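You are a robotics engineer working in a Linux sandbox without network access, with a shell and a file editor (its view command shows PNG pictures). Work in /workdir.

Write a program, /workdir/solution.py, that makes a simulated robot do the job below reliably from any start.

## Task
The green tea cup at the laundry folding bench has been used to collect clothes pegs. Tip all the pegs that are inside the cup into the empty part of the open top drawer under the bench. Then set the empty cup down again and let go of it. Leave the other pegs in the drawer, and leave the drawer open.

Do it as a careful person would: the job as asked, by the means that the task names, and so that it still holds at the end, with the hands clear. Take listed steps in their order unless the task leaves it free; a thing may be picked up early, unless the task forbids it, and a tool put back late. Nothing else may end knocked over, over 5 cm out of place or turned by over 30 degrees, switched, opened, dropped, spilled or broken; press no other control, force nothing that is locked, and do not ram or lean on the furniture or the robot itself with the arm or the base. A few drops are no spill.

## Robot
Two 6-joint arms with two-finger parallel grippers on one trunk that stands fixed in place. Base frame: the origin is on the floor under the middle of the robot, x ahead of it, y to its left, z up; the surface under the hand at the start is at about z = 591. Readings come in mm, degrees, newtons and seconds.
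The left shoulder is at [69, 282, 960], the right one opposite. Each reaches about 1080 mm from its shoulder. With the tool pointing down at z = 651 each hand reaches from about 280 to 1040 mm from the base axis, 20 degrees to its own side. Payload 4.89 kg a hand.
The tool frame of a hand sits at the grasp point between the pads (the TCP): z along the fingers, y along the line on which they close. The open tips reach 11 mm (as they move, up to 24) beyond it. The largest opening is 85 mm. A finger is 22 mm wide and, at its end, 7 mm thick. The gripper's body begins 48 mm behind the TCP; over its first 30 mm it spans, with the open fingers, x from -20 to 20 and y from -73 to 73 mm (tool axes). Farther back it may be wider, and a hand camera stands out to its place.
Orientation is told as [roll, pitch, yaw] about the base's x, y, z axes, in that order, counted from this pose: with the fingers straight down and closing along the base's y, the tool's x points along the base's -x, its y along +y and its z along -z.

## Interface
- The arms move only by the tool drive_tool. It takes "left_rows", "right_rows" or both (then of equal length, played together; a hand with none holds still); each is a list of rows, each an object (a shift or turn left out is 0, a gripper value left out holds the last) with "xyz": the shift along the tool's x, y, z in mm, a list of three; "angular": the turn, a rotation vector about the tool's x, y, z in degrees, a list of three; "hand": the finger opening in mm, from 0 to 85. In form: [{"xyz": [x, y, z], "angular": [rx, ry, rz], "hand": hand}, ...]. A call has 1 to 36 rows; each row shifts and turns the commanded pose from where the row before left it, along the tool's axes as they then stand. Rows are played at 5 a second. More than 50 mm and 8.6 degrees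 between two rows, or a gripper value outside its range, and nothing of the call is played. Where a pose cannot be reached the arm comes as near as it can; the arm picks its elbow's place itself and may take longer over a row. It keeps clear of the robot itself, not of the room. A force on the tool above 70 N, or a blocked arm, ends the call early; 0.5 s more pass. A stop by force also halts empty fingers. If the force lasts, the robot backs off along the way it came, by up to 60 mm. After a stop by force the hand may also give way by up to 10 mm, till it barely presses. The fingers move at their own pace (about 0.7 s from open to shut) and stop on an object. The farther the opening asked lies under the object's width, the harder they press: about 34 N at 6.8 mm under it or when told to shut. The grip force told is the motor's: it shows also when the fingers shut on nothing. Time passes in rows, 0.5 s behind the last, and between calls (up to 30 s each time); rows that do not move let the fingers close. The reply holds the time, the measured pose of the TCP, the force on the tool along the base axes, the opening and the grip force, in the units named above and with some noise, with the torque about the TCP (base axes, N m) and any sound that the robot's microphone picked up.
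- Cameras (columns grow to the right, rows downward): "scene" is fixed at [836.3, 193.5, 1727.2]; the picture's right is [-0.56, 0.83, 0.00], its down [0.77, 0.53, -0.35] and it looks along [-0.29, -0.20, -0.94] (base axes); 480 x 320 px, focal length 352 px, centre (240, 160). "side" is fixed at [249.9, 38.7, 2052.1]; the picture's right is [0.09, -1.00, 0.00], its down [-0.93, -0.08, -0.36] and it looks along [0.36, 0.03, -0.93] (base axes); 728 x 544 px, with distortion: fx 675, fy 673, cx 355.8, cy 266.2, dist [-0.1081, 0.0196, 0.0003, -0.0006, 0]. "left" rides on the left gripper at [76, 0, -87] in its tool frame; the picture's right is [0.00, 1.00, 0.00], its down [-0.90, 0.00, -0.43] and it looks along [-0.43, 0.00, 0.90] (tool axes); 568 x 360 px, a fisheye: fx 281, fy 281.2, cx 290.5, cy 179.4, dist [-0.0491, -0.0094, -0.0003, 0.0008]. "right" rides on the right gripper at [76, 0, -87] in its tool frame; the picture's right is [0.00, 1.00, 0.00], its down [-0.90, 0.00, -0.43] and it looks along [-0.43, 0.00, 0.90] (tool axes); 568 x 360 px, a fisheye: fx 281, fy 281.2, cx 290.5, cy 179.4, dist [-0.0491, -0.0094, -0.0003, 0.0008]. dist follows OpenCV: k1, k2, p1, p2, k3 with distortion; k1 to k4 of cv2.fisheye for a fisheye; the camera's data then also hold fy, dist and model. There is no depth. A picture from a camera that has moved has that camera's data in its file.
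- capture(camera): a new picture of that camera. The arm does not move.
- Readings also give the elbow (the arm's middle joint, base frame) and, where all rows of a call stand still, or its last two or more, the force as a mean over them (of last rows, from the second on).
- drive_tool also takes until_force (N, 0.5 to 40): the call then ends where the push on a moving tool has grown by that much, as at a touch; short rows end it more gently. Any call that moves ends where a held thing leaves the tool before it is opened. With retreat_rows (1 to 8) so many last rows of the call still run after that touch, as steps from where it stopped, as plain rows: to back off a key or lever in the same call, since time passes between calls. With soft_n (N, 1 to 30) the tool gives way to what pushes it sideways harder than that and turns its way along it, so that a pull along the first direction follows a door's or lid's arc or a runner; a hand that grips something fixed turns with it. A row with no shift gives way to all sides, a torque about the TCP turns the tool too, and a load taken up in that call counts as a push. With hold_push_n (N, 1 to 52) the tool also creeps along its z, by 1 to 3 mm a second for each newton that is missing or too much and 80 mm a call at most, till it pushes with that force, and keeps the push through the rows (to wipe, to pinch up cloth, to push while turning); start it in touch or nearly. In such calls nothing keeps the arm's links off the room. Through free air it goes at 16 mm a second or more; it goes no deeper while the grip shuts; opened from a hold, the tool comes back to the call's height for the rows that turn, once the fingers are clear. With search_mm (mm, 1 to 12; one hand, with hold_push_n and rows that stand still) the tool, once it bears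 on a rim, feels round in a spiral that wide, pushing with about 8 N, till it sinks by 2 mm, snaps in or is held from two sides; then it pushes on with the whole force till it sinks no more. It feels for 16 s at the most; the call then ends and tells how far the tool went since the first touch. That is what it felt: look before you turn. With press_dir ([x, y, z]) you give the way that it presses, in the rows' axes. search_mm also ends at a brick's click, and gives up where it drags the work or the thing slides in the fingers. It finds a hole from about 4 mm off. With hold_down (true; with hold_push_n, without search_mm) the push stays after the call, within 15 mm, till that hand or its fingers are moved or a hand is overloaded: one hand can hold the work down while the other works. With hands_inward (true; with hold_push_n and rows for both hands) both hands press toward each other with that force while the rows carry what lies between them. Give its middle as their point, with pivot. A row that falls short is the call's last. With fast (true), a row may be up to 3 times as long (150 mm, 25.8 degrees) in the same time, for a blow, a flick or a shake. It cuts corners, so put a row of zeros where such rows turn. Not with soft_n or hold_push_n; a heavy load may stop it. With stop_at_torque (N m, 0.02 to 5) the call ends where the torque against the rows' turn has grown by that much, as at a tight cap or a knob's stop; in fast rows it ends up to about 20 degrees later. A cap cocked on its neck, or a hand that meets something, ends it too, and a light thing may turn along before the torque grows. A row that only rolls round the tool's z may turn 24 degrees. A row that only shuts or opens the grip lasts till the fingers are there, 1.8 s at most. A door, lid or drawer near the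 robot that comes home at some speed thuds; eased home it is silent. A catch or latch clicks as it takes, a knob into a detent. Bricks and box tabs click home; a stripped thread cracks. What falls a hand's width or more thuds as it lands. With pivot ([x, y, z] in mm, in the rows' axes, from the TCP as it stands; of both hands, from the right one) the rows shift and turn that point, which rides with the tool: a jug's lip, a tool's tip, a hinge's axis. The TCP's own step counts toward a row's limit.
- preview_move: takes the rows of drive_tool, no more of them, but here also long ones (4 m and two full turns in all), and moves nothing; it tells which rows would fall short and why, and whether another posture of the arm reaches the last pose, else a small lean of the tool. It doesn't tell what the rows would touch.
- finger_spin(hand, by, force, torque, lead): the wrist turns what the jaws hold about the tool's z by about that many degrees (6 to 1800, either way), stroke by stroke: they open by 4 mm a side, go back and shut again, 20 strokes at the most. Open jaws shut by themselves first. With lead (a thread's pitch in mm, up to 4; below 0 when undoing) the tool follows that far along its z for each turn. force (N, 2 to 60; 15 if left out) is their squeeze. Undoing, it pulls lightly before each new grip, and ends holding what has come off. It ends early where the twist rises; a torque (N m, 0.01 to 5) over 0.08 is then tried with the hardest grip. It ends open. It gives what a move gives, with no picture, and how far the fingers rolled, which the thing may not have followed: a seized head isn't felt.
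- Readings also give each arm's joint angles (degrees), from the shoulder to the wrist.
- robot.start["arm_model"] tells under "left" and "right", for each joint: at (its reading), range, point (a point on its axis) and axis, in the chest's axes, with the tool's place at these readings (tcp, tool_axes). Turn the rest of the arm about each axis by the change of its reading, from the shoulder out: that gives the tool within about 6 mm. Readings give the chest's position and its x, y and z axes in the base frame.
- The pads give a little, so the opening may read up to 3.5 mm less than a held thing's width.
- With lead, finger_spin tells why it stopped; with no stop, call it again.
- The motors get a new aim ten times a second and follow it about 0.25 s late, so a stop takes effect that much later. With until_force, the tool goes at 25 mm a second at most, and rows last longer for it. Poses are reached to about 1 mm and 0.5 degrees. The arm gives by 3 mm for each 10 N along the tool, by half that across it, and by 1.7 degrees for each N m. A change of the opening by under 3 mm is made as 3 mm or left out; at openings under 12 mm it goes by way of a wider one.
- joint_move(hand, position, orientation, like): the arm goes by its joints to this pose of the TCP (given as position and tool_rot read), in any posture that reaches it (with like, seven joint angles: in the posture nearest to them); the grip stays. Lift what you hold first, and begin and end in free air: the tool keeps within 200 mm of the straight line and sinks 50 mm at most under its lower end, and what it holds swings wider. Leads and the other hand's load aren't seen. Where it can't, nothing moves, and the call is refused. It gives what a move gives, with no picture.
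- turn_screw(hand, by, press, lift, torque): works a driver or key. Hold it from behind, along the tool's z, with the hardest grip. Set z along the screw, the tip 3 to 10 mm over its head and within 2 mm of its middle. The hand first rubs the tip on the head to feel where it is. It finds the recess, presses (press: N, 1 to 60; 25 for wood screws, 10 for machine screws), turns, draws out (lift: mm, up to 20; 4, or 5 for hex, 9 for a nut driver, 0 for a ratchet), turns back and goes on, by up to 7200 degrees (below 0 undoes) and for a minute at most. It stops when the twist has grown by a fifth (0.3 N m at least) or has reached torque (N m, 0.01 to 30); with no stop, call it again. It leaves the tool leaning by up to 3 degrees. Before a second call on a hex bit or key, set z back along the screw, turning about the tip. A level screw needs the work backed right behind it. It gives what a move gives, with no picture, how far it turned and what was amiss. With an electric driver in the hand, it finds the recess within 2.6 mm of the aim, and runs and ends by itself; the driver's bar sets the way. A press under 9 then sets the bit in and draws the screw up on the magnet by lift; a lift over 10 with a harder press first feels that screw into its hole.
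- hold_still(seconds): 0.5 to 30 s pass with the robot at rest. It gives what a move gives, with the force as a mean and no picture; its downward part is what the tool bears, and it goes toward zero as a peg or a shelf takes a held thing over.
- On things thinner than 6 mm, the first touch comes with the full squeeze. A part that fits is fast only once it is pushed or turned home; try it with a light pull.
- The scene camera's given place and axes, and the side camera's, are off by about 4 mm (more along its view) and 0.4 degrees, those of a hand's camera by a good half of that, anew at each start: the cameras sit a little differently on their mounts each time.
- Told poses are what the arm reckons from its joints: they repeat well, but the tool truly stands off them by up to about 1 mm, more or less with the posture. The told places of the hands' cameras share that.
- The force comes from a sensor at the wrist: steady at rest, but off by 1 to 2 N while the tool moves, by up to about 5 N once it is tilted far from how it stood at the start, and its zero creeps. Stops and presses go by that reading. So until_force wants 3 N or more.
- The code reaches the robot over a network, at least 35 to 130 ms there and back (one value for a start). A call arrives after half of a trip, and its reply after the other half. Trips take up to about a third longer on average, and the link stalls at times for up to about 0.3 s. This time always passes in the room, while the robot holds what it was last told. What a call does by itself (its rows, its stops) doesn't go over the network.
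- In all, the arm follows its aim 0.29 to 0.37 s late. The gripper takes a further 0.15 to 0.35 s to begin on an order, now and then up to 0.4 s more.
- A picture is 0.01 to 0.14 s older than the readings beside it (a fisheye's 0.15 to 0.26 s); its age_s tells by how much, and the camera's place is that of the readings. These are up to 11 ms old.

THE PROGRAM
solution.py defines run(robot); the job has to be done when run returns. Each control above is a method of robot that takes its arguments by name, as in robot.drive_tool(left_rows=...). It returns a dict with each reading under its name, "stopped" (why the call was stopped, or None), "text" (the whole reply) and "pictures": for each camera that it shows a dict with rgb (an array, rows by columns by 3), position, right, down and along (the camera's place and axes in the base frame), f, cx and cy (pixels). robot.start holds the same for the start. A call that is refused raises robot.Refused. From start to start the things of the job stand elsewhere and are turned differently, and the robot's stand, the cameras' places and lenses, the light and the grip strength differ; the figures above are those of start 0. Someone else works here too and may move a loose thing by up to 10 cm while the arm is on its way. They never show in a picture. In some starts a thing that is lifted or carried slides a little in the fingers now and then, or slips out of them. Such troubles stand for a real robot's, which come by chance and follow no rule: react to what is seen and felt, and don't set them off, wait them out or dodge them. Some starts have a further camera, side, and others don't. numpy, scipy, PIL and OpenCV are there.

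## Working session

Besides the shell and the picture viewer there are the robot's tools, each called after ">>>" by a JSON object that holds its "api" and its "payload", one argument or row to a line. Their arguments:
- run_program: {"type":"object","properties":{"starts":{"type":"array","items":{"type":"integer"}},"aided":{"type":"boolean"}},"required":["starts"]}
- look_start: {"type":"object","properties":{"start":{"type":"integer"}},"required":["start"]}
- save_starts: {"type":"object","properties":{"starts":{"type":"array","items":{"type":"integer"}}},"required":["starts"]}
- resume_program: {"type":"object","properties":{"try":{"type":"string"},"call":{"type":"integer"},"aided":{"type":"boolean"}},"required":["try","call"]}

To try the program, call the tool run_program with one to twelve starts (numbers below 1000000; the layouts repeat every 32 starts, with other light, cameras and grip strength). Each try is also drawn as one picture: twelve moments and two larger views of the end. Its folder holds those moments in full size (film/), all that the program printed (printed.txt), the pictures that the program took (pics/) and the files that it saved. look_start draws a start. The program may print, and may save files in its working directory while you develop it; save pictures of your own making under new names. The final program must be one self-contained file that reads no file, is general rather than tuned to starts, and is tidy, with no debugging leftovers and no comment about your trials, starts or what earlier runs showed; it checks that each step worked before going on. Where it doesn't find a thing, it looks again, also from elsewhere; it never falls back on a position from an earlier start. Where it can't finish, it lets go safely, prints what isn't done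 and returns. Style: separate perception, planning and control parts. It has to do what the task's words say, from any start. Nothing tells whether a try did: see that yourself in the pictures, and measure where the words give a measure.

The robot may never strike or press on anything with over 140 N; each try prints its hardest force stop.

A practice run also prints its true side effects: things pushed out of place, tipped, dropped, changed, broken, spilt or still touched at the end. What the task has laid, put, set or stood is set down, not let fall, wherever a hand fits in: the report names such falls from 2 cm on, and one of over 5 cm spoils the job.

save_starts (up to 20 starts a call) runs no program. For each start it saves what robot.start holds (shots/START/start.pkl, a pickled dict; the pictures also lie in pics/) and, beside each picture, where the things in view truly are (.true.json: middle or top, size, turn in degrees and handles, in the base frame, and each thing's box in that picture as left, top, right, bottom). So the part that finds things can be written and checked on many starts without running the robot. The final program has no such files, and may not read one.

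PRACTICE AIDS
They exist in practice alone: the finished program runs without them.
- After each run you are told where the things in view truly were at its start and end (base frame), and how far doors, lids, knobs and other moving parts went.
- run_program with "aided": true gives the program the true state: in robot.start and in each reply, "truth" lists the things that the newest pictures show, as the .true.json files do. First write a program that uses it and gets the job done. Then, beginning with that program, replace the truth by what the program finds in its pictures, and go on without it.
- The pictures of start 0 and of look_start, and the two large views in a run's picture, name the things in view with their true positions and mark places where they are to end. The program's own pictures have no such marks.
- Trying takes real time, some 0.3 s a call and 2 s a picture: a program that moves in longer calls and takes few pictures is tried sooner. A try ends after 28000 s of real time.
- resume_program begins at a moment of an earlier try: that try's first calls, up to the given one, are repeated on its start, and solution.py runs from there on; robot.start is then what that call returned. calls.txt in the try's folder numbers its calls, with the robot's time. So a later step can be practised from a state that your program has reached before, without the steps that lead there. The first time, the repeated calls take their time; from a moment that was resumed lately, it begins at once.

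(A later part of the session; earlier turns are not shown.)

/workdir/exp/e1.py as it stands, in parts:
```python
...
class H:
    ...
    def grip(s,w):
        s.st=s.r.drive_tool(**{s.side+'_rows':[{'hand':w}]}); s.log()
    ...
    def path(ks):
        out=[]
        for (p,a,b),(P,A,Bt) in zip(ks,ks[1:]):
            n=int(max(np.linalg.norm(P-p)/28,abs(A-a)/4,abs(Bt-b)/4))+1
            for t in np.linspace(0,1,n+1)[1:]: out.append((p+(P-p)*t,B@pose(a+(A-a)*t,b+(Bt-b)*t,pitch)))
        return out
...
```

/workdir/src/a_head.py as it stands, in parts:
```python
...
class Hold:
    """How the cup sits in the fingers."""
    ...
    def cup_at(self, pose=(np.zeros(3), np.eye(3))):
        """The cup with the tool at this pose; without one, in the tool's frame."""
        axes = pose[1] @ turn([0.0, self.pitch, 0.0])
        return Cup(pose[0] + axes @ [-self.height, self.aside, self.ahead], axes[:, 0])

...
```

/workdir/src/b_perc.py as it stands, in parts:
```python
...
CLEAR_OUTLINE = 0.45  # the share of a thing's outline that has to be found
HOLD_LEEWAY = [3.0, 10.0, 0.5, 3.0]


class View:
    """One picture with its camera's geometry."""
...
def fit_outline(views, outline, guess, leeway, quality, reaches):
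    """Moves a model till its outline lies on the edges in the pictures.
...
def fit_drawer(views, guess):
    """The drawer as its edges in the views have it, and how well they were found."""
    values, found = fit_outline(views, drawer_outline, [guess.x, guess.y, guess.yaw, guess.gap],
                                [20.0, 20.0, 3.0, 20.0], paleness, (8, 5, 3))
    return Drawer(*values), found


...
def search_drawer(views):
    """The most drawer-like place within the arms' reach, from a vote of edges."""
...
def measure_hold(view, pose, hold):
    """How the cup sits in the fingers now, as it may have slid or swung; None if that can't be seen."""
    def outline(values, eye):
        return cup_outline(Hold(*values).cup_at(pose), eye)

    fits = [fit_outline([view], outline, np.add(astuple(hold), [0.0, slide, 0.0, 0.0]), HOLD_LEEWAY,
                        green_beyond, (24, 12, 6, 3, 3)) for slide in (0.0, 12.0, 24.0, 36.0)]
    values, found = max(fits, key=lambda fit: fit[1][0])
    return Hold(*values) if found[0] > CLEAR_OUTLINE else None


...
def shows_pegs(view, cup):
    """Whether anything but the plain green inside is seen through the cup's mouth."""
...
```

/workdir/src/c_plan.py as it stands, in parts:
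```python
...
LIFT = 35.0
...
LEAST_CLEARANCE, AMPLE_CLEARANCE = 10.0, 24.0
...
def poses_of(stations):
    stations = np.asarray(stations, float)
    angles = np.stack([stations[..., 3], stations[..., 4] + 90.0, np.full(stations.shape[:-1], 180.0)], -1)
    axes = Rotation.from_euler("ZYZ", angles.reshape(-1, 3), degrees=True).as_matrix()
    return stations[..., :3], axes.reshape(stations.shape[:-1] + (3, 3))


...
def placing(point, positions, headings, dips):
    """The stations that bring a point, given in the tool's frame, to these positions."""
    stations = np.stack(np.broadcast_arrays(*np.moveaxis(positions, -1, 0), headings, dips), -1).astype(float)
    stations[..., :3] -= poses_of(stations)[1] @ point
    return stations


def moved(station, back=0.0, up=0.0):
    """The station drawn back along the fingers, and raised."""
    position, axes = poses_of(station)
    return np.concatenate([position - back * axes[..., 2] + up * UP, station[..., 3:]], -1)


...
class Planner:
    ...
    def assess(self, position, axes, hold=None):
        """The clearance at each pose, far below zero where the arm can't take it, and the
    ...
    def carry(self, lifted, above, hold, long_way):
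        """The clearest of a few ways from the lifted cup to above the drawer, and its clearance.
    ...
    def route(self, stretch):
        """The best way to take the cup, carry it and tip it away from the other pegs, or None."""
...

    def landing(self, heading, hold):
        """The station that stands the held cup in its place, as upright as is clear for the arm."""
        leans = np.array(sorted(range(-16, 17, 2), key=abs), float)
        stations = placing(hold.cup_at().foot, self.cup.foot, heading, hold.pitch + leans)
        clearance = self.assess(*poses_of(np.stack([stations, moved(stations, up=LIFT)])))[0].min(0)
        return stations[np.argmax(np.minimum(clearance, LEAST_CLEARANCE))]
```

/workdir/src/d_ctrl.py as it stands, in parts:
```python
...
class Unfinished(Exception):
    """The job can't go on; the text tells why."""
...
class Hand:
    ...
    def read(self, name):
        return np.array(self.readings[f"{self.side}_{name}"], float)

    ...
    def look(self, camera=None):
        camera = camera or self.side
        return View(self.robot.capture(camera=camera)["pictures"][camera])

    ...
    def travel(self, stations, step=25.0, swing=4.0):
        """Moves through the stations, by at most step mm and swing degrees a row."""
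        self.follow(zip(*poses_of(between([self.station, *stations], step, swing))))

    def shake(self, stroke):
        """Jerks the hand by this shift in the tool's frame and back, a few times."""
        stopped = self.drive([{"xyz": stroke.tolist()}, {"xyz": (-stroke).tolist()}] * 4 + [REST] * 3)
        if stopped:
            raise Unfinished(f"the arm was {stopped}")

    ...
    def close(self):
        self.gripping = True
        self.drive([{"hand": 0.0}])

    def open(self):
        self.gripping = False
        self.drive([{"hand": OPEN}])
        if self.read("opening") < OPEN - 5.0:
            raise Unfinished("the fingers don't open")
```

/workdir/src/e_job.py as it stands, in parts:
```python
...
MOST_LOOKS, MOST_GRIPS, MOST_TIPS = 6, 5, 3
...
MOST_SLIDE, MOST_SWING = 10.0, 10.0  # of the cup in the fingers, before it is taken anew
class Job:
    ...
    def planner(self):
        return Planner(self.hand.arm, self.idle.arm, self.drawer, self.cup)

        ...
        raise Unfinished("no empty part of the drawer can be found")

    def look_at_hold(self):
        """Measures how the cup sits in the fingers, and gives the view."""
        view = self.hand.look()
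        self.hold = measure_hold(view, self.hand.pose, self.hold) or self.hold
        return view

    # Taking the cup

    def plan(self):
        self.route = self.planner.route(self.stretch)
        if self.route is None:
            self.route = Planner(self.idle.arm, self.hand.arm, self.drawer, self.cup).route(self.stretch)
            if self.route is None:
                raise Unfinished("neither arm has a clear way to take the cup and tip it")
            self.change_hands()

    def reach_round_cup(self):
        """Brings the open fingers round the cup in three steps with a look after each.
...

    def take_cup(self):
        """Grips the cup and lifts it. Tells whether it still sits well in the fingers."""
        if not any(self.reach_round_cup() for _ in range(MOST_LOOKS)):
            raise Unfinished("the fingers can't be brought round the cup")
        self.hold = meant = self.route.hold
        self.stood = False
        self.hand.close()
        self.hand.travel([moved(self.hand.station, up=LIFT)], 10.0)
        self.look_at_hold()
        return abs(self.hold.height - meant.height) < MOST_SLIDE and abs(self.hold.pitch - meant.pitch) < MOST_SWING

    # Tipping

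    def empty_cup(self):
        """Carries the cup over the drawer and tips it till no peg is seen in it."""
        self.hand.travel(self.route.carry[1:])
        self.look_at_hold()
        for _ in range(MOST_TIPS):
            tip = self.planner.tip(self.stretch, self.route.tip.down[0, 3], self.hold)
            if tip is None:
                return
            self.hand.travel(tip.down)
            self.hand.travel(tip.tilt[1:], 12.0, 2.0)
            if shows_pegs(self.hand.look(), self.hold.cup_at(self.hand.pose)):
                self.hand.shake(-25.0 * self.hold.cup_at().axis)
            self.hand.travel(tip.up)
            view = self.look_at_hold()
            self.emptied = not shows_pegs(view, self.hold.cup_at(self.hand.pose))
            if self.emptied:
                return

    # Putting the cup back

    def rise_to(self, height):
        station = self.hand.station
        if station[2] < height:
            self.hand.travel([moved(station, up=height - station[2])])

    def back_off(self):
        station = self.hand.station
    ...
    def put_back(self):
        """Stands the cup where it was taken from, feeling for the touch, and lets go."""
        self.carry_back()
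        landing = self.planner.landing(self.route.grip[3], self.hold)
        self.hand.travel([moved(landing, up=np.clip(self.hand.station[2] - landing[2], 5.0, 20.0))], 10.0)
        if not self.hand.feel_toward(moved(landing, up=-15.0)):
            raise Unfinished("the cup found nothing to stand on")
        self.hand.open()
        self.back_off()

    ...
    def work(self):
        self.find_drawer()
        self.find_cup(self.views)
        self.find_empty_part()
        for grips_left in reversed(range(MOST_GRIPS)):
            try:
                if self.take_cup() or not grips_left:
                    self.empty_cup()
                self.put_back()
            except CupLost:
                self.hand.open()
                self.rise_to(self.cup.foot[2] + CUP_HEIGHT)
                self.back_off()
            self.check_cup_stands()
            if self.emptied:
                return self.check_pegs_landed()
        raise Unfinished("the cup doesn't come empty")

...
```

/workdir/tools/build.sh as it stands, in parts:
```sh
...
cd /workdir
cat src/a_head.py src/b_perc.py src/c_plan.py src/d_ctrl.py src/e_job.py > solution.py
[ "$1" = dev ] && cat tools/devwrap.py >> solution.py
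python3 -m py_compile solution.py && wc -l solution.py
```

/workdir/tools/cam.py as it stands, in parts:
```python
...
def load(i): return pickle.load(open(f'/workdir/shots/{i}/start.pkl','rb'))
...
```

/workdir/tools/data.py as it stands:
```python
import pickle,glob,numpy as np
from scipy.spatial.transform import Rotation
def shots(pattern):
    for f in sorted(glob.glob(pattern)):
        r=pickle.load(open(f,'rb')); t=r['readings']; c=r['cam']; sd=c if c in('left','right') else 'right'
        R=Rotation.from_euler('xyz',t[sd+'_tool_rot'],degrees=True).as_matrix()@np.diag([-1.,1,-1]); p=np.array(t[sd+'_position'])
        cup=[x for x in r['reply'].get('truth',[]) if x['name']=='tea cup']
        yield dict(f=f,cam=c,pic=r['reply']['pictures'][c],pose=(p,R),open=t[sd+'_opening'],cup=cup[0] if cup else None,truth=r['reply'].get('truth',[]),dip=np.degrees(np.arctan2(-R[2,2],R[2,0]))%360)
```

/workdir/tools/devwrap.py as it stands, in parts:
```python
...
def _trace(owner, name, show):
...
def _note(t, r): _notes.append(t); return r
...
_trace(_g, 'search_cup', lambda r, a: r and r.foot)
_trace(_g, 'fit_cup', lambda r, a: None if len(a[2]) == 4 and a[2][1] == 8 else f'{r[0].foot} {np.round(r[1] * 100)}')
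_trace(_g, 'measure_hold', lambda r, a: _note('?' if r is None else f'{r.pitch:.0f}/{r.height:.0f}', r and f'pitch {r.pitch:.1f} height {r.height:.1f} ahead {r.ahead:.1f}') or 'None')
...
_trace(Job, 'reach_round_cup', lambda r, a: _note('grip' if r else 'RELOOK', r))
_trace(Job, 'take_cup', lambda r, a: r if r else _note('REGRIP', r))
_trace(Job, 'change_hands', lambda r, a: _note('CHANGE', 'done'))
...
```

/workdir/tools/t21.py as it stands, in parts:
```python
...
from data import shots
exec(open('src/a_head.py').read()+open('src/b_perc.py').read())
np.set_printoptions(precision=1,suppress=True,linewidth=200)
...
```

```bash
cd /workdir && python3 - <<'E'
s=open('src/b_perc.py').read()
s=s.replace("for slide in (0.0, 12.0, 24.0, 36.0)]","for slide in (0.0, 12.0, -12.0, 24.0, -24.0, 36.0)]")
open('src/b_perc.py','w').write(s)
E
cat > tools/t20.py <<'E'
import sys,time,glob; sys.path.insert(0,'tools')
from data import shots
exec(open('src/a_head.py').read()+open('src/b_perc.py').read())
np.set_printoptions(precision=1,suppress=True,linewidth=200)
data=[s for s in shots(sys.argv[1]) if s['open']<75 and s['cup']]
for arg in sys.argv[2:]:
  HOLD_LEEWAY=eval(arg); last=None; errs=[]; out=''
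  for s in data:
    d=s['f'].split('/')[1]
    if d!=last: h=Hold(round(s['dip']),50.,6. if d.startswith('004') else 0.); last=d; out+='\n'+d+' '; k=0
    v=View(s['pic']); m=measure_hold(v,s['pose'],h); k+=1
    tp=s['dip']-s['cup']['tilt']
    if m is None: out+='| None '; errs.append(np.nan); continue
    h=m; c=h.cup_at(s['pose'])
    if s['cup']['tilt']>30: errs.append(h.pitch-tp)
    out+=f"| p{h.pitch:.0f}({tp:.0f}) h{h.height:.0f} a{h.ahead:.0f} {'P' if shows_pegs(v,c) else '-'} "
  errs=np.abs(errs); print(arg,'none',np.isnan(errs).sum(),'rms',np.sqrt(np.nanmean(errs**2)).round(1),np.sort(errs[~np.isnan(errs)])[-6:])
  if arg==sys.argv[-1]: print(out)
E
export OMP_NUM_THREADS=1;  python3 tools/t20.py 'runs/00[49]_*/0*.pkl' '[3,10,0.5,3]' '[2,10,1,3]' '[1.5,10,2,3]' '[3,10,2,3]' '[6,10,1,3]' '[3,10,1,3]' 
```

```text
[3,10,0.5,3] none 0 rms 3.8 [ 5.   5.1  5.5  7.2  9.2 17.1]
[2,10,1,3] none 0 rms 2.4 [3.7 4.  5.3 5.3 5.4 5.4]
[1.5,10,2,3] none 0 rms 3.3 [ 3.4  3.9  4.7  5.   5.6 17.2]
[3,10,2,3] none 0 rms 2.7 [3.8 4.7 4.8 5.7 5.9 7.2]
[6,10,1,3] none 0 rms 3.2 [4.3 4.7 6.2 8.5 8.7 9.7]
[3,10,1,3] none 0 rms 2.9 [4.2 4.7 5.1 5.1 6.5 9.4]

004_start1 | p33(31) h52 a4 P | p32(33) h52 a4 P | p32(33) h53 a6 - | p33(34) h53 a7 - | p31(31) h50 a10 - 
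004_start3 | p32(31) h52 a5 P | p31(32) h53 a5 P | p30(32) h54 a6 - | p33(35) h52 a7 - | p34(29) h51 a7 - 
004_start4 | p31(32) h52 a5 P | p31(32) h53 a6 P | p32(32) h54 a7 - | p31(32) h53 a6 - | p31(32) h52 a6 - 
004_start5 | p36(32) h68 a6 P | p39(32) h69 a6 P | p37(32) h75 a5 - | p41(32) h70 a6 - | p40(32) h70 a6 - 
009_start10 | p28(29) h51 a1 P | p29(31) h51 a2 P | p32(35) h51 a4 - | p36(41) h50 a3 - | p37(29) h46 a2 - 
009_start11 | p31(32) h50 a0 P | p28(32) h51 a-1 P | p30(32) h52 a1 - | p29(33) h51 a-1 - | p30(31) h50 a1 - 
009_start12 | p30(31) h51 a0 P | p31(32) h51 a-1 P | p30(32) h52 a-2 - | p30(32) h51 a-1 - | p30(31) h51 a-0 - 
009_start13 | p31(32) h51 a0 P | p28(32) h51 a-1 P | p32(32) h53 a0 - | p31(32) h51 a0 - | p31(32) h51 a0 - 
009_start14 | p31(25) h77 a0 P | p35(29) h78 a-2 P | p34(30) h84 a-2 - | p36(41) h73 a-1 - | p41(10) h74 a1 - 
009_start15 | p30(32) h51 a-0 P | p30(32) h51 a-0 P | p30(33) h52 a-0 - | p31(32) h51 a-0 - | p31(32) h51 a-0 - 
009_start25 | p30(32) h50 a0 P | p30(33) h51 a0 P | p30(33) h52 a4 - | p33(36) h50 a4 - | p35(29) h48 a3 - 
009_start28 | p27(28) h52 a2 P | p30(29) h54 a2 P | p28(29) h54 a1 - | p27(29) h53 a2 - | p27(26) h53 a7 - 
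009_start6 | p30(32) h51 a1 P | p30(32) h51 a1 P | p31(33) h52 a3 - | p30(33) h51 a3 - | p30(31) h51 a4 - 
009_start7 | p31(32) h50 a1 P | p31(32) h50 a1 P | p31(32) h51 a1 - | p31(32) h50 a1 - | p31(31) h50 a2 - 
009_start8 | p30(32) h51 a1 P | p31(32) h51 a0 P | p30(32) h52 a-0 - | p30(32) h51 a0 - | p30(32) h51 a1 - 
009_start9 | p29(28) h51 a2 P | p27(28) h50 a-0 P | p27(28) h52 a-1 P | p27(28) h50 a-0 - | p29(28) h52 a2 - 
```

```bash
cd /workdir && python3 - <<'E'
s=open('src/b_perc.py').read()
s=s.replace("HOLD_LEEWAY = [3.0, 10.0, 0.5, 3.0]\n","")
s=s.replace('''    fits = [fit_outline([view], outline, np.add(astuple(hold), [0.0, slide, 0.0, 0.0]), HOLD_LEEWAY,
''','''    fits = [fit_outline([view], outline, np.add(astuple(hold), [0.0, slide, 0.0, 0.0]), [2.5, 10.0, 1.2, 3.0],
''')
open('src/b_perc.py','w').write(s)
s=open('src/c_plan.py').read()
old=s[s.index("    def landing("):]
new='''    def landing(self, grip, hold):
        """The station, at a dip near the grip's, that stands the held cup in its place as
        upright as is clear for the arm."""
        dips = sorted(grip[4] + np.arange(-14.0, 15.0, 2.0), key=lambda dip: abs(dip - hold.pitch))
        stations = placing(hold.cup_at().foot, self.cup.foot, grip[3], dips)
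        clearance = self.assess(*poses_of(np.stack([stations, moved(stations, up=LIFT)])))[0].min(0)
        return stations[np.argmax(np.minimum(clearance, LEAST_CLEARANCE))]


'''
s=s.replace(old,new)
open('src/c_plan.py','w').write(s)
s=open('src/e_job.py').read()
s=s.replace("self.planner.landing(self.route.grip[3], self.hold)","self.planner.landing(self.route.grip, self.hold)")
old=s[s.index("    def look_at_hold("):s.index("    # Taking the cup")]
new='''    def look_at_hold(self):
        """Measures how the cup sits in the fingers, and gives the view."""
        view = self.hand.look()
        self.hold = measure_hold(view, self.hand.pose, self.hold) or self.hold
        return view

    def sits_well(self):
        self.look_at_hold()
        meant = self.route.hold
        return abs(self.hold.height - meant.height) < MOST_SLIDE and abs(self.hold.pitch - meant.pitch) < MOST_SWING

    def sees_pegs(self):
        view = self.look_at_hold()
        return shows_pegs(view, self.hold.cup_at(self.hand.pose))

'''
s=s.replace(old,new)
old=s[s.index("    def take_cup("):s.index("    # Putting the cup back")]
new='''    def take_cup(self):
        if not any(self.reach_round_cup() for _ in range(MOST_LOOKS)):
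            raise Unfinished("the fingers can't be brought round the cup")
        self.hold, self.stood = self.route.hold, False
        self.hand.close()
        self.hand.travel([moved(self.hand.station, up=LIFT)], 10.0)

    # Tipping

    def empty_cup(self, last_chance):
        """Carries the cup over the drawer and tips it till no peg is seen in it. Breaks off
        where the cup has slid far in the fingers, unless this is the last chance."""
        if not self.sits_well() and not last_chance:
            return
        self.hand.travel(self.route.carry[1:])
        if not self.sits_well() and not last_chance:
            return
        for _ in range(MOST_TIPS):
            tip = self.planner.tip(self.stretch, self.route.tip.down[0, 3], self.hold)
            if tip is None:
                return
            self.hand.travel(tip.down)
            self.hand.travel(tip.tilt[1:], 12.0, 2.0)
            if self.sees_pegs():
                self.hand.shake(-25.0 * self.hold.cup_at().axis)
            self.hand.travel(tip.up)
            if not self.sees_pegs():
                self.emptied = True
                return

'''
s=s.replace(old,new)
s=s.replace('''                if self.take_cup() or not grips_left:
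                    self.empty_cup()
''','''                self.take_cup()
                self.empty_cup(last_chance=grips_left == 0)
''')
open('src/e_job.py','w').write(s)
s=open('tools/devwrap.py').read()
s=s.replace("_trace(Job, 'take_cup', lambda r, a: r if r else _note('REGRIP', r))","_trace(Job, 'sits_well', lambda r, a: r if r else _note('REGRIP', r))")
s=s.replace("None if len(a[2]) == 4 and a[2][1] == 8 else ","")
open('tools/devwrap.py','w').write(s)
E
tools/build.sh dev; cat > tools/t22.py <<'E'
import sys,time; sys.path.insert(0,'tools')
from cam import load,truth,frame
exec(open('src/a_head.py').read()+open('src/b_perc.py').read())
np.set_printoptions(precision=2,suppress=True,linewidth=200)
for i in range(40):
    s=load(i); V=[View(p) for p in s['pictures'].values()]
    d,f=fit_drawer(V,search_drawer(V)); print(i,f.round(2),end='; ')
E
OMP_NUM_THREADS=1 python3 tools/t22.py
```

```text
1190 solution.py
0 [0.66 0.61 0.51 0.33]; 1 [0.6  0.75 0.31 0.52]; 2 [0.45 0.64 0.31 0.6 ]; 3 [0.4  0.61 0.46 0.4 ]; 4 [0.17 0.42 0.34 0.46]; 5 [0.74 0.51 0.64 0.51]; 6 [0.15 0.54 0.65 0.17]; 7 [0.83 0.69 0.29 0.63]; 8 [0.73 0.61 0.49 0.78]; 9 [0.72 0.32 0.26 0.82]; 10 [0.36 0.42 0.53 0.61]; 11 [0.74 0.65 0.59 0.53]; 12 [0.74 0.68 0.54 0.3 ]; 13 [0.56 0.67 0.45 0.11]; 14 [0.81 0.74 0.69 0.81]; 15 [0.58 0.45 0.36 0.53]; 16 [0.68 0.65 0.56 0.69]; 17 [0.61 0.34 0.56 0.36]; 18 [0.44 0.68 0.16 0.31]; 19 [0.56 0.81 0.61 0.82]; 20 [0.77 0.67 0.65 0.78]; 21 [0.83 0.67 0.42 0.45]; 22 [0.75 0.65 0.52 0.37]; 23 [0.6  0.48 0.39 0.91]; 24 [0.84 0.78 0.52 0.75]; 25 [0.44 0.69 0.44 0.15]; 26 [0.65 0.51 0.53 0.75]; 27 [0.61 0.74 0.47 0.64]; 28 [0.81 0.69 0.44 0.76]; 29 [0.61 0.75 0.66 0.47]; 30 [0.87 0.74 0.45 0.84]; 31 [0.81 0.52 0.59 0.76]; 32 [0.19 0.44 0.54 0.49]; 33 [0.76 0.73 0.51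 0.77]; 34 [0.72 0.76 0.51 0.67]; 35 [0.42 0.28 0.3  0.73]; 36 [0.42 0.48 0.54 0.71]; 37 [0.78 0.6  0.64 0.27]; 38 [0.72 0.52 0.49 0.78]; 39 [0.44 0.65 0.22 0.47]; 
```

>>> {"api": "run_program", "payload": {
  "starts": [9,28,14,5],
  "aided": true
}}

```text
start 9: the program ran to its end; ended at 75 s after 29 calls; force stops 0; side effects: none; picture: runs/010_start9/film.png
truly, at the start (base frame, mm): tea cup middle [1024.0, -27.0, 911.0], turned 68.0 degrees; laundry chest top drawer middle [605.0, 25.0, 644.0], slid to 300.0 (shut 0.0, open 420.0); clothes peg middle [1031.0, -21.0, 908.0], turned 145.0 degrees; clothes peg middle [1035.0, -24.0, 908.0], turned 145.0 degrees
truly, at the end (base frame, mm): tea cup middle [1023.0, -29.0, 911.0], turned 67.0 degrees; laundry chest top drawer middle [605.0, 25.0, 644.0], slid to 300.0 (shut 0.0, open 420.0); clothes peg middle [686.0, -60.0, 596.0], turned 29.0 degrees; clothes peg middle [681.0, -62.0, 596.0], turned 25.0 degrees
truly, parts that move: laundry chest top drawer slides from 0 (shut) to 420 (open) mm: 300 at the start, 300 to 300 on the way, 300 at the end; clothes peg jaw turns from 0 (shut) to 17 (open) degrees: 5.6 at the start, 5.6 to 5.6 on the way, 5.6 at the end; clothes peg jaw turns from 0 (shut) to 17 (open) degrees: 5.7 at the start, 5.7 to 5.7 on the way, 5.7 at the end; clothes peg jaw turns from 0 (shut) to 17 (open) degrees: 5.7 at the start, 5.7 to 5.7 on the way, 5.7 at the end; clothes peg jaw turns from 0 (shut) to 17 (open) degrees: 5.6 at the start, 5.6 to 5.6 on the way, 5.6 at the end; iron heat dial turns from 0 (shut) to 270 (open) degrees: 0 at the start, 0 to 0 on the way, 0 at the end; clothes peg jaw turns from 0 (shut) to 17 (open) degrees: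 5.7 at the start, 5.7 to 5.7 on the way, 5.7 at the end; clothes peg jaw turns from 0 (shut) to 17 (open) degrees: 5.6 at the start, 5.6 to 5.6 on the way, 5.6 at the end
Done: the pegs lie in the drawer and the empty cup stands on the bench.
grip 29/52 28/51 27/52 empty 27/51 empty 28/52 75.2

start 28: the program ran to its end; ended at 127 s after 37 calls; force stops 0; side effects: none; picture: runs/010_start28/film.png
truly, at the start (base frame, mm): tea cup middle [1010.0, 62.0, 911.0], turned -124.0 degrees; laundry chest top drawer middle [570.0, 61.0, 644.0], slid to 300.0 (shut 0.0, open 420.0); clothes peg middle [1009.0, 73.0, 908.0], turned -112.0 degrees; clothes peg middle [1010.0, 78.0, 907.0], turned -112.0 degrees; hand towel middle [764.0, 339.0, 853.0], its own corners [[740.0, 596.0, 854.0], [518.0, 393.0, 853.0], [787.0, 92.0, 854.0], [1009.0, 296.0, 854.0]], 100% lying open
truly, at the end (base frame, mm): tea cup middle [1011.0, 62.0, 911.0], turned -135.0 degrees; laundry chest top drawer middle [570.0, 61.0, 644.0], slid to 300.0 (shut 0.0, open 420.0); clothes peg middle [651.0, -15.0, 596.0], turned -159.0 degrees; clothes peg middle [656.0, -13.0, 597.0], turned -155.0 degrees; hand towel middle [764.0, 339.0, 853.0], its own corners [[740.0, 596.0, 854.0], [518.0, 393.0, 853.0], [787.0, 92.0, 854.0], [1009.0, 296.0, 854.0]], 100% lying open
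truly, parts that move: laundry chest top drawer slides from 0 (shut) to 420 (open) mm: 300 at the start, 300 to 300 on the way, 300 at the end; clothes peg jaw turns from 0 (shut) to 17 (open) degrees: 5.6 at the start, 5.6 to 5.6 on the way, 5.6 at the end; clothes peg jaw turns from 0 (shut) to 17 (open) degrees: 5.7 at the start, 5.7 to 5.7 on the way, 5.7 at the end; iron heat dial turns from 0 (shut) to 270 (open) degrees: 0 at the start, 0 to 0 on the way, 0 at the end; clothes peg jaw turns from 0 (shut) to 17 (open) degrees: 5.6 at the start, 5.6 to 5.6 on the way, 5.6 at the end; clothes peg jaw turns from 0 (shut) to 17 (open) degrees: 5.5 at the start, 5.5 to 5.5 on the way, 5.5 at the end; clothes peg jaw turns from 0 (shut) to 17 (open) degrees: 5.7 at the start, 5.7 to 5.7 on the way, 5.7 at the end; clothes peg jaw turns from 0 (shut) to 17 (open) degrees: 5.5 at the start, 5.5 to 5.5 on the way, 5.5 at the end
Done: the pegs lie in the drawer and the empty cup stands on the bench.
grip 22/51 21/53 22/54 empty 21/53 empty 25/51 127.4

start 14: the program ran to its end; ended at 115 s after 48 calls; force stops 0; side effects: none; picture: runs/010_start14/film.png
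truly, at the start (base frame, mm): tea cup middle [1030.0, -25.0, 911.0], turned 164.0 degrees; laundry chest top drawer middle [570.0, -10.0, 644.0], slid to 300.0 (shut 0.0, open 420.0); clothes peg middle [1037.0, -14.0, 908.0], turned -150.0 degrees; clothes peg middle [1041.0, -12.0, 908.0], turned -150.0 degrees; hand towel middle [764.0, 268.0, 853.0], its own corners [[740.0, 526.0, 854.0], [518.0, 322.0, 853.0], [787.0, 22.0, 854.0], [1009.0, 225.0, 854.0]], 100% lying open
truly, at the end (base frame, mm): tea cup middle [1028.0, -23.0, 911.0], turned 169.0 degrees; laundry chest top drawer middle [570.0, -10.0, 644.0], slid to 300.0 (shut 0.0, open 420.0); clothes peg middle [617.0, -146.0, 596.0], turned 148.0 degrees; clothes peg middle [621.0, -148.0, 596.0], turned 146.0 degrees; hand towel middle [764.0, 268.0, 853.0], its own corners [[740.0, 526.0, 854.0], [518.0, 322.0, 853.0], [787.0, 22.0, 854.0], [1009.0, 225.0, 854.0]], 100% lying open
truly, parts that move: laundry chest top drawer slides from 0 (shut) to 420 (open) mm: 300 at the start, 300 to 300 on the way, 300 at the end; clothes peg jaw turns from 0 (shut) to 17 (open) degrees: 5.6 at the start, 5.6 to 5.6 on the way, 5.6 at the end; clothes peg jaw turns from 0 (shut) to 17 (open) degrees: 5.7 at the start, 5.7 to 5.7 on the way, 5.7 at the end; iron heat dial turns from 0 (shut) to 270 (open) degrees: 0 at the start, 0 to 0 on the way, 0 at the end; clothes peg jaw turns from 0 (shut) to 17 (open) degrees: 5.6 at the start, 5.6 to 5.6 on the way, 5.6 at the end; clothes peg jaw turns from 0 (shut) to 17 (open) degrees: 5.6 at the start, 5.6 to 5.6 on the way, 5.6 at the end; clothes peg jaw turns from 0 (shut) to 17 (open) degrees: 5.7 at the start, 5.7 to 5.7 on the way, 5.7 at the end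; clothes peg jaw turns from 0 (shut) to 17 (open) degrees: 5.6 at the start, 5.6 to 5.6 on the way, 5.6 at the end
Done: the pegs lie in the drawer and the empty cup stands on the bench.
grip 27/73 REGRIP grip 27/52 26/53 26/54 empty 26/53 empty 26/52 114.9

start 5: the program ran to its end; ended at 109 s after 48 calls; force stops 0; side effects: none; picture: runs/010_start5/film.png
truly, at the start (base frame, mm): tea cup middle [921.0, -58.0, 911.0], turned -167.0 degrees; laundry chest top drawer middle [535.0, 25.0, 644.0], slid to 300.0 (shut 0.0, open 420.0); clothes peg middle [921.0, -48.0, 908.0], turned -125.0 degrees; clothes peg middle [924.0, -44.0, 908.0], turned -125.0 degrees; hand towel middle [729.0, 303.0, 853.0], its own corners [[705.0, 561.0, 854.0], [483.0, 358.0, 853.0], [751.0, 57.0, 854.0], [974.0, 261.0, 854.0]], 100% lying open
truly, at the end (base frame, mm): tea cup middle [943.0, -71.0, 911.0], turned -172.0 degrees; laundry chest top drawer middle [535.0, 25.0, 644.0], slid to 300.0 (shut 0.0, open 420.0); clothes peg middle [608.0, -127.0, 596.0], turned -43.0 degrees; clothes peg middle [604.0, -123.0, 596.0], turned -40.0 degrees; hand towel middle [729.0, 303.0, 853.0], its own corners [[705.0, 561.0, 854.0], [483.0, 358.0, 853.0], [751.0, 57.0, 854.0], [974.0, 261.0, 854.0]], 100% lying open
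truly, parts that move: laundry chest top drawer slides from 0 (shut) to 420 (open) mm: 300 at the start, 300 to 300 on the way, 300 at the end; clothes peg jaw turns from 0 (shut) to 17 (open) degrees: 5.6 at the start, 5.6 to 5.6 on the way, 5.6 at the end; clothes peg jaw turns from 0 (shut) to 17 (open) degrees: 5.7 at the start, 5.7 to 5.7 on the way, 5.7 at the end; clothes peg jaw turns from 0 (shut) to 17 (open) degrees: 5.6 at the start, 5.6 to 5.6 on the way, 5.6 at the end; clothes peg jaw turns from 0 (shut) to 17 (open) degrees: 5.7 at the start, 5.7 to 5.7 on the way, 5.7 at the end; clothes peg jaw turns from 0 (shut) to 17 (open) degrees: 5.6 at the start, 5.6 to 5.6 on the way, 5.6 at the end; clothes peg jaw turns from 0 (shut) to 17 (open) degrees: 5.7 at the start, 5.7 to 5.7 on the way, 5.7 at the end; clothes peg jaw turns from 0 (shut) to 17 (open) degrees: 5.7 at the start, 5.7 to 5.8 on the way, 5.8 at the end
Done: the pegs lie in the drawer and the empty cup stands on the bench.
grip 24/49 24/82 REGRIP 26/81 grip 23/49 22/48 22/50 empty 23/47 empty 29/44 109.2
```

```bash
cd /workdir && cat runs/010_start5/log.txt; echo; cat runs/010_start28/log.txt | grep -v capture | cut -c1-200
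```

```text
fit_drawer 418 -90 45.0 271 [0.7 0.5 0.6 0.5]
search_cup [921.7 -47.7 865. ]
  [1] drive_tool t=11.1 35 right [640.5, -101.8, 1050.2] F [-0.3, -0.3, 0.6] open 85.2 0.0  
  [2] capture right [([921.0, -58.0, 911.0], 0)]
fit_drawer 417 -95 45.6 276 [0.7 0.5 0.6 0.6 0.3]
empty_stretch [-272.    4.]
route pitch 24.0 grip [921.7 -47.7 915.  -24.   24. ] carry 3 tip [554.3 -46.3 977.3 -34.4  86. ] 7 clear 27
  [3] drive_tool t=18.6 23 right [825.7, -3.5, 987.6] F [-1.3, -3.0, -4.0] open 85.2 0.0  
  [4] capture right [([921.0, -58.0, 911.0], 0)]
search_cup [926.  -63.5 865. ]
fit_cup [924.1 -63.1 870.1] [70.]
route pitch 24.0 grip [924.1 -63.1 920.1 -26.   24. ] carry 3 tip [554.3 -46.3 977.3 -34.4  86. ] 7 clear 27
  [5] drive_tool t=22.2 6 right [866.7, -35.7, 978.2] F [-1.1, -2.5, -3.4] open 85.2 0.1  
  [6] capture right [([921.0, -58.0, 911.0], 0)]
fit_cup [922.6 -62.1 871.3] [77. 83.]
  [7] drive_tool t=25.1 10 right [922.9, -61.9, 921.7] F [-1.6, -2.9, -3.1] open 85.2 0.0  
  [8] capture right [([921.0, -58.0, 911.0], 0)]
fit_cup [921.  -60.9 873.2] [80.]
reach_round_cup True
  [9] drive_tool t=27.3 1 right [922.8, -61.8, 921.9] F [-1.4, -2.5, -2.9] open 63.6 43.9  
  [10] drive_tool t=29.3 6 right [923.1, -62.1, 956.0] F [-1.1, -2.7, -5.2] open 63.6 44.2  
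  [11] capture right [([920.0, -61.0, 945.0], 1)]
measure_hold pitch 23.8 height 49.0 ahead -2.0
sits_well True
  [12] drive_tool t=34.4 21 right [553.5, -45.9, 979.2] F [0.2, -0.4, -1.2] open 64.3 44.9  
  [13] capture right [([524.0, -25.0, 952.0], 45)]
measure_hold pitch 24.4 height 82.2 ahead 0.4
sits_well False
  [14] drive_tool t=39.9 23 right [925.0, -64.6, 986.1] F [-1.1, -3.0, -5.0] open 64.3 45.0  
  [15] capture right [([932.0, -69.0, 942.0], 17)]
measure_hold pitch 26.0 height 81.1 ahead 0.5
  [16] drive_tool t=41.7 4 right [922.7, -59.5, 972.7] F [-0.3, -3.2, -4.9] open 64.3 44.5  
  [17] drive_tool t=43.6 14 right [923.0, -59.7, 960.9] F [-1.5, -2.5, -2.0] open 64.3 45.4 stopped in row 7 (right hand): the force on the tool changed by as much as was asked; the commanded pose now lies on the row's line, as far along as the tool got 
  [18] hold_still t=44.7 0 right [923.1, -59.7, 960.9] F [-0.3, -2.8, -2.7] open 64.3 44.4  
  [19] drive_tool t=46.0 1 right [923.3, -59.7, 960.8] F [-0.9, -3.0, -3.2] open 85.2 0.1  
  [20] drive_tool t=49.0 11 right [829.9, -14.0, 1036.4] F [-0.8, -3.0, -4.0] open 85.2 0.0  
  [21] capture right [([939.0, -68.0, 911.0], 0)]
search_cup [943.7 -73.4 865. ]
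fit_cup [944.3 -74.3 867.8] [75.]
route pitch 24.0 grip [944.3 -74.3 917.8 -28.   24. ] carry 3 tip [554.3 -46.3 977.3 -34.4  86. ] 7 clear 27
  [22] drive_tool t=52.7 6 right [851.0, -24.9, 989.5] F [-1.2, -2.7, -4.0] open 85.2 0.1  
  [23] capture right [([939.0, -68.0, 911.0], 0)]
search_cup [943.9 -73.5 865. ]
fit_cup [943.2 -73.5 869.6] [72.]
route pitch 24.0 grip [943.2 -73.5 919.6 -28.   24. ] carry 3 tip [554.3 -46.3 977.3 -34.4  86. ] 7 clear 27
  [24] drive_tool t=56.4 6 right [887.5, -43.2, 977.8] F [-0.9, -2.4, -3.4] open 85.2 0.1  
  [25] capture right [([939.0, -68.0, 911.0], 0)]
fit_cup [941.1 -72.2 871.3] [63. 80.]
  [26] drive_tool t=59.0 9 right [940.4, -71.9, 921.4] F [-1.3, -2.7, -3.4] open 85.2 0.1  
  [27] capture right [([939.0, -68.0, 911.0], 0)]
fit_cup [939.3 -70.8 872.9] [92.]
reach_round_cup True
  [28] drive_tool t=61.3 1 right [940.2, -71.7, 921.8] F [-0.9, -2.3, -3.4] open 62.8 44.7  
  [29] drive_tool t=63.2 6 right [940.7, -71.9, 956.6] F [-1.0, -3.2, -5.1] open 62.8 44.5  
  [30] capture right [([939.0, -71.0, 946.0], 0)]
measure_hold pitch 22.9 height 48.6 ahead -1.0
sits_well True
  [31] drive_tool t=68.3 21 right [554.6, -45.7, 978.5] F [0.4, -0.1, -1.1] open 62.8 45.0  
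  [32] capture right [([545.0, -39.0, 976.0], 62)]
measure_hold pitch 22.5 height 48.4 ahead -2.3
sits_well True
  [33] drive_tool t=72.7 17 right [560.3, -47.5, 655.6] F [-0.4, 0.3, -0.2] open 62.8 44.7  
  [34] drive_tool t=80.7 36 right [595.5, -71.5, 721.7] F [-3.3, -0.4, -0.9] open 62.8 45.2  
  [35] drive_tool t=82.2 4 right [597.5, -73.0, 731.1] F [-3.3, -0.6, -0.4] open 62.8 44.6  
  [36] capture right [([595.0, -71.0, 743.0], 144)]
measure_hold pitch 22.0 height 49.6 ahead -2.6
shows_pegs False
  [37] drive_tool t=89.5 32 right [554.6, -44.5, 974.6] F [-0.3, -0.1, -1.2] open 62.8 45.4  
  [38] capture right [([547.0, -39.0, 971.0], 58)]
measure_hold pitch 23.4 height 47.0 ahead -1.7
shows_pegs False
  [39] drive_tool t=94.8 22 right [944.0, -74.1, 954.7] F [-0.9, -3.1, -4.8] open 62.8 42.8  
  [40] capture right [([944.0, -75.0, 949.0], 7)]
measure_hold pitch 28.8 height 43.8 ahead 0.6
  [41] drive_tool t=96.8 5 right [941.0, -69.6, 935.7] F [-1.1, -2.4, -3.4] open 62.8 42.9  
  [42] drive_tool t=99.0 14 right [941.5, -69.7, 918.2] F [-0.9, -2.5, -2.3] open 62.8 42.9 stopped in row 8 (right hand): the force on the tool changed by as much as was asked; the commanded pose now lies on the row's line, as far along as the tool got 
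  [43] hold_still t=100.1 0 right [941.5, -69.7, 918.3] F [-1.0, -2.4, -2.1] open 62.8 43.0  
  [44] drive_tool t=101.4 1 right [941.5, -69.6, 918.2] F [-1.1, -2.4, -2.4] open 84.8 0.1  
  [45] drive_tool t=104.3 11 right [851.7, -21.8, 997.0] F [-1.0, -2.6, -2.8] open 84.8 0.0  
  [46] capture right [([943.0, -71.0, 911.0], 0)]
search_cup [947.2 -76.2 865. ]
fit_cup [946.3 -76.4 869.1] [77.]
  [47] drive_tool t=109.2 20 right [640.4, -102.4, 1050.2] F [-0.3, 0.0, 0.1] open 84.8 0.1  
  [48] capture right [([943.0, -71.0, 911.0], 0)]

fit_drawer 453 -54 45.0 273 [0.8 0.7 0.4 0.8]
search_cup [1009.3   70.5  865. ]
  [1] drive_tool t=11.3 36 right [675.8, -64.6, 1049.9] F [-0.2, -0.2, 0.5] open 85.2 0.1  
fit_drawer 452 -54 44.9 272 [0.8 0.6 0.4 0.8 0.6]
empty_stretch [-272.    4.]
route pitch 28.0 grip [1009.3   70.5  915.    42.    28. ] carry 6 tip [608.4  13.2 977.3 -45.1  90. ] 7 clear 25
  [3] drive_tool t=20.9 36 right [844.8, -8.7, 1007.5] F [-2.6, -0.7, 0.8] open 85.2 0.1  
  [4] drive_tool t=28.8 36 right [933.0, 3.6, 995.1] F [-4.3, -2.2, 2.0] open 85.2 0.1  
  [5] drive_tool t=30.1 3 right [934.0, 3.0, 995.0] F [-4.1, -2.1, 2.6] open 85.2 0.0  
search_cup [1016.3   67.4  865. ]
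fit_cup [1011.2   63.4  871.7] [85.]
route pitch 24.0 grip [1011.2   63.4  921.7   44.    24. ] carry 6 tip [593.   -2.2 977.3 -45.1  86. ] 7 clear 24
  [7] drive_tool t=33.6 7 right [965.4, 18.9, 980.8] F [-4.7, -2.3, 2.6] open 85.2 0.0  
fit_cup [1011.    63.2  872.4] [88. 90.]
  [9] drive_tool t=36.5 10 right [1011.0, 63.8, 922.5] F [-4.7, -2.8, 2.9] open 85.2 0.3  
fit_cup [1012.4   65.1  870.6] [72.]
reach_round_cup True
  [11] drive_tool t=38.7 1 right [1011.0, 63.6, 922.5] F [-4.7, -2.4, 2.8] open 65.5 35.7  
  [12] drive_tool t=40.7 6 right [1011.1, 63.5, 957.0] F [-4.7, -2.2, 0.3] open 65.5 35.9  
measure_hold pitch 22.0 height 51.1 ahead 2.1
sits_well True
  [14] drive_tool t=48.8 36 right [593.6, -2.9, 977.6] F [0.3, -0.3, -0.8] open 65.2 32.5  
  [15] drive_tool t=56.7 36 right [593.1, -3.2, 978.3] F [0.3, -0.3, -1.9] open 65.2 32.6  
  [16] drive_tool t=60.0 13 right [593.1, -3.6, 978.6] F [0.0, -0.1, -1.7] open 65.2 33.5  
measure_hold pitch 21.5 height 52.5 ahead 2.3
sits_well True
  [18] drive_tool t=64.4 17 right [613.6, 4.8, 660.1] F [0.6, -0.1, -0.8] open 64.3 30.3  
  [19] drive_tool t=72.4 36 right [647.1, -27.6, 726.5] F [1.2, -0.5, 3.8] open 64.3 30.5  
  [20] drive_tool t=73.7 3 right [648.0, -27.8, 731.0] F [0.9, -1.1, 4.1] open 64.3 30.3  
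measure_hold pitch 21.9 height 53.7 ahead 4.9
shows_pegs False
  [22] drive_tool t=81.0 32 right [607.7, 11.8, 980.5] F [-0.3, -0.5, -1.9] open 63.1 34.7  
measure_hold pitch 20.5 height 53.2 ahead 7.1
shows_pegs False
  [24] drive_tool t=89.1 36 right [593.2, -2.8, 981.2] F [0.1, 0.3, -1.5] open 63.1 34.7  
  [25] drive_tool t=97.1 36 right [760.2, 23.9, 974.9] F [-2.2, -0.5, -0.2] open 62.8 33.6  
  [26] drive_tool t=100.6 14 right [1010.9, 63.3, 960.0] F [-4.6, -2.4, 1.0] open 62.8 33.1  
measure_hold pitch 24.6 height 51.3 ahead 9.1
  [28] drive_tool t=102.3 4 right [1004.6, 55.8, 943.5] F [-4.4, -1.8, 1.2] open 62.8 33.5  
  [29] drive_tool t=104.7 14 right [1005.2, 55.9, 923.0] F [-4.0, -2.0, 3.3] open 62.8 33.4 stopped in row 9 (right hand): the force on the tool changed by as much as was asked; the commanded pose now
  [30] hold_still t=105.8 0 right [1005.2, 55.9, 923.0] F [-4.3, -1.8, 2.8] open 62.8 34.0  
  [31] drive_tool t=107.3 1 right [1005.2, 55.9, 923.0] F [-4.1, -2.3, 2.6] open 85.2 0.0  
  [32] drive_tool t=110.3 11 right [929.6, -16.5, 995.3] F [-4.4, -2.1, 2.3] open 85.2 0.1  
search_cup [1017.8   68.1  865. ]
fit_cup [1012.5   63.   872.1] [88.]
  [34] drive_tool t=118.3 36 right [850.9, -14.4, 1006.2] F [-2.2, -0.8, 0.4] open 85.2 0.1  
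  [35] drive_tool t=126.2 36 right [674.5, -64.3, 1051.2] F [0.2, 0.4, -0.3] open 85.2 0.0  
  [36] drive_tool t=127.4 2 right [674.4, -64.2, 1051.3] F [0.0, 0.3, -0.3] open 85.2 0.1  
```

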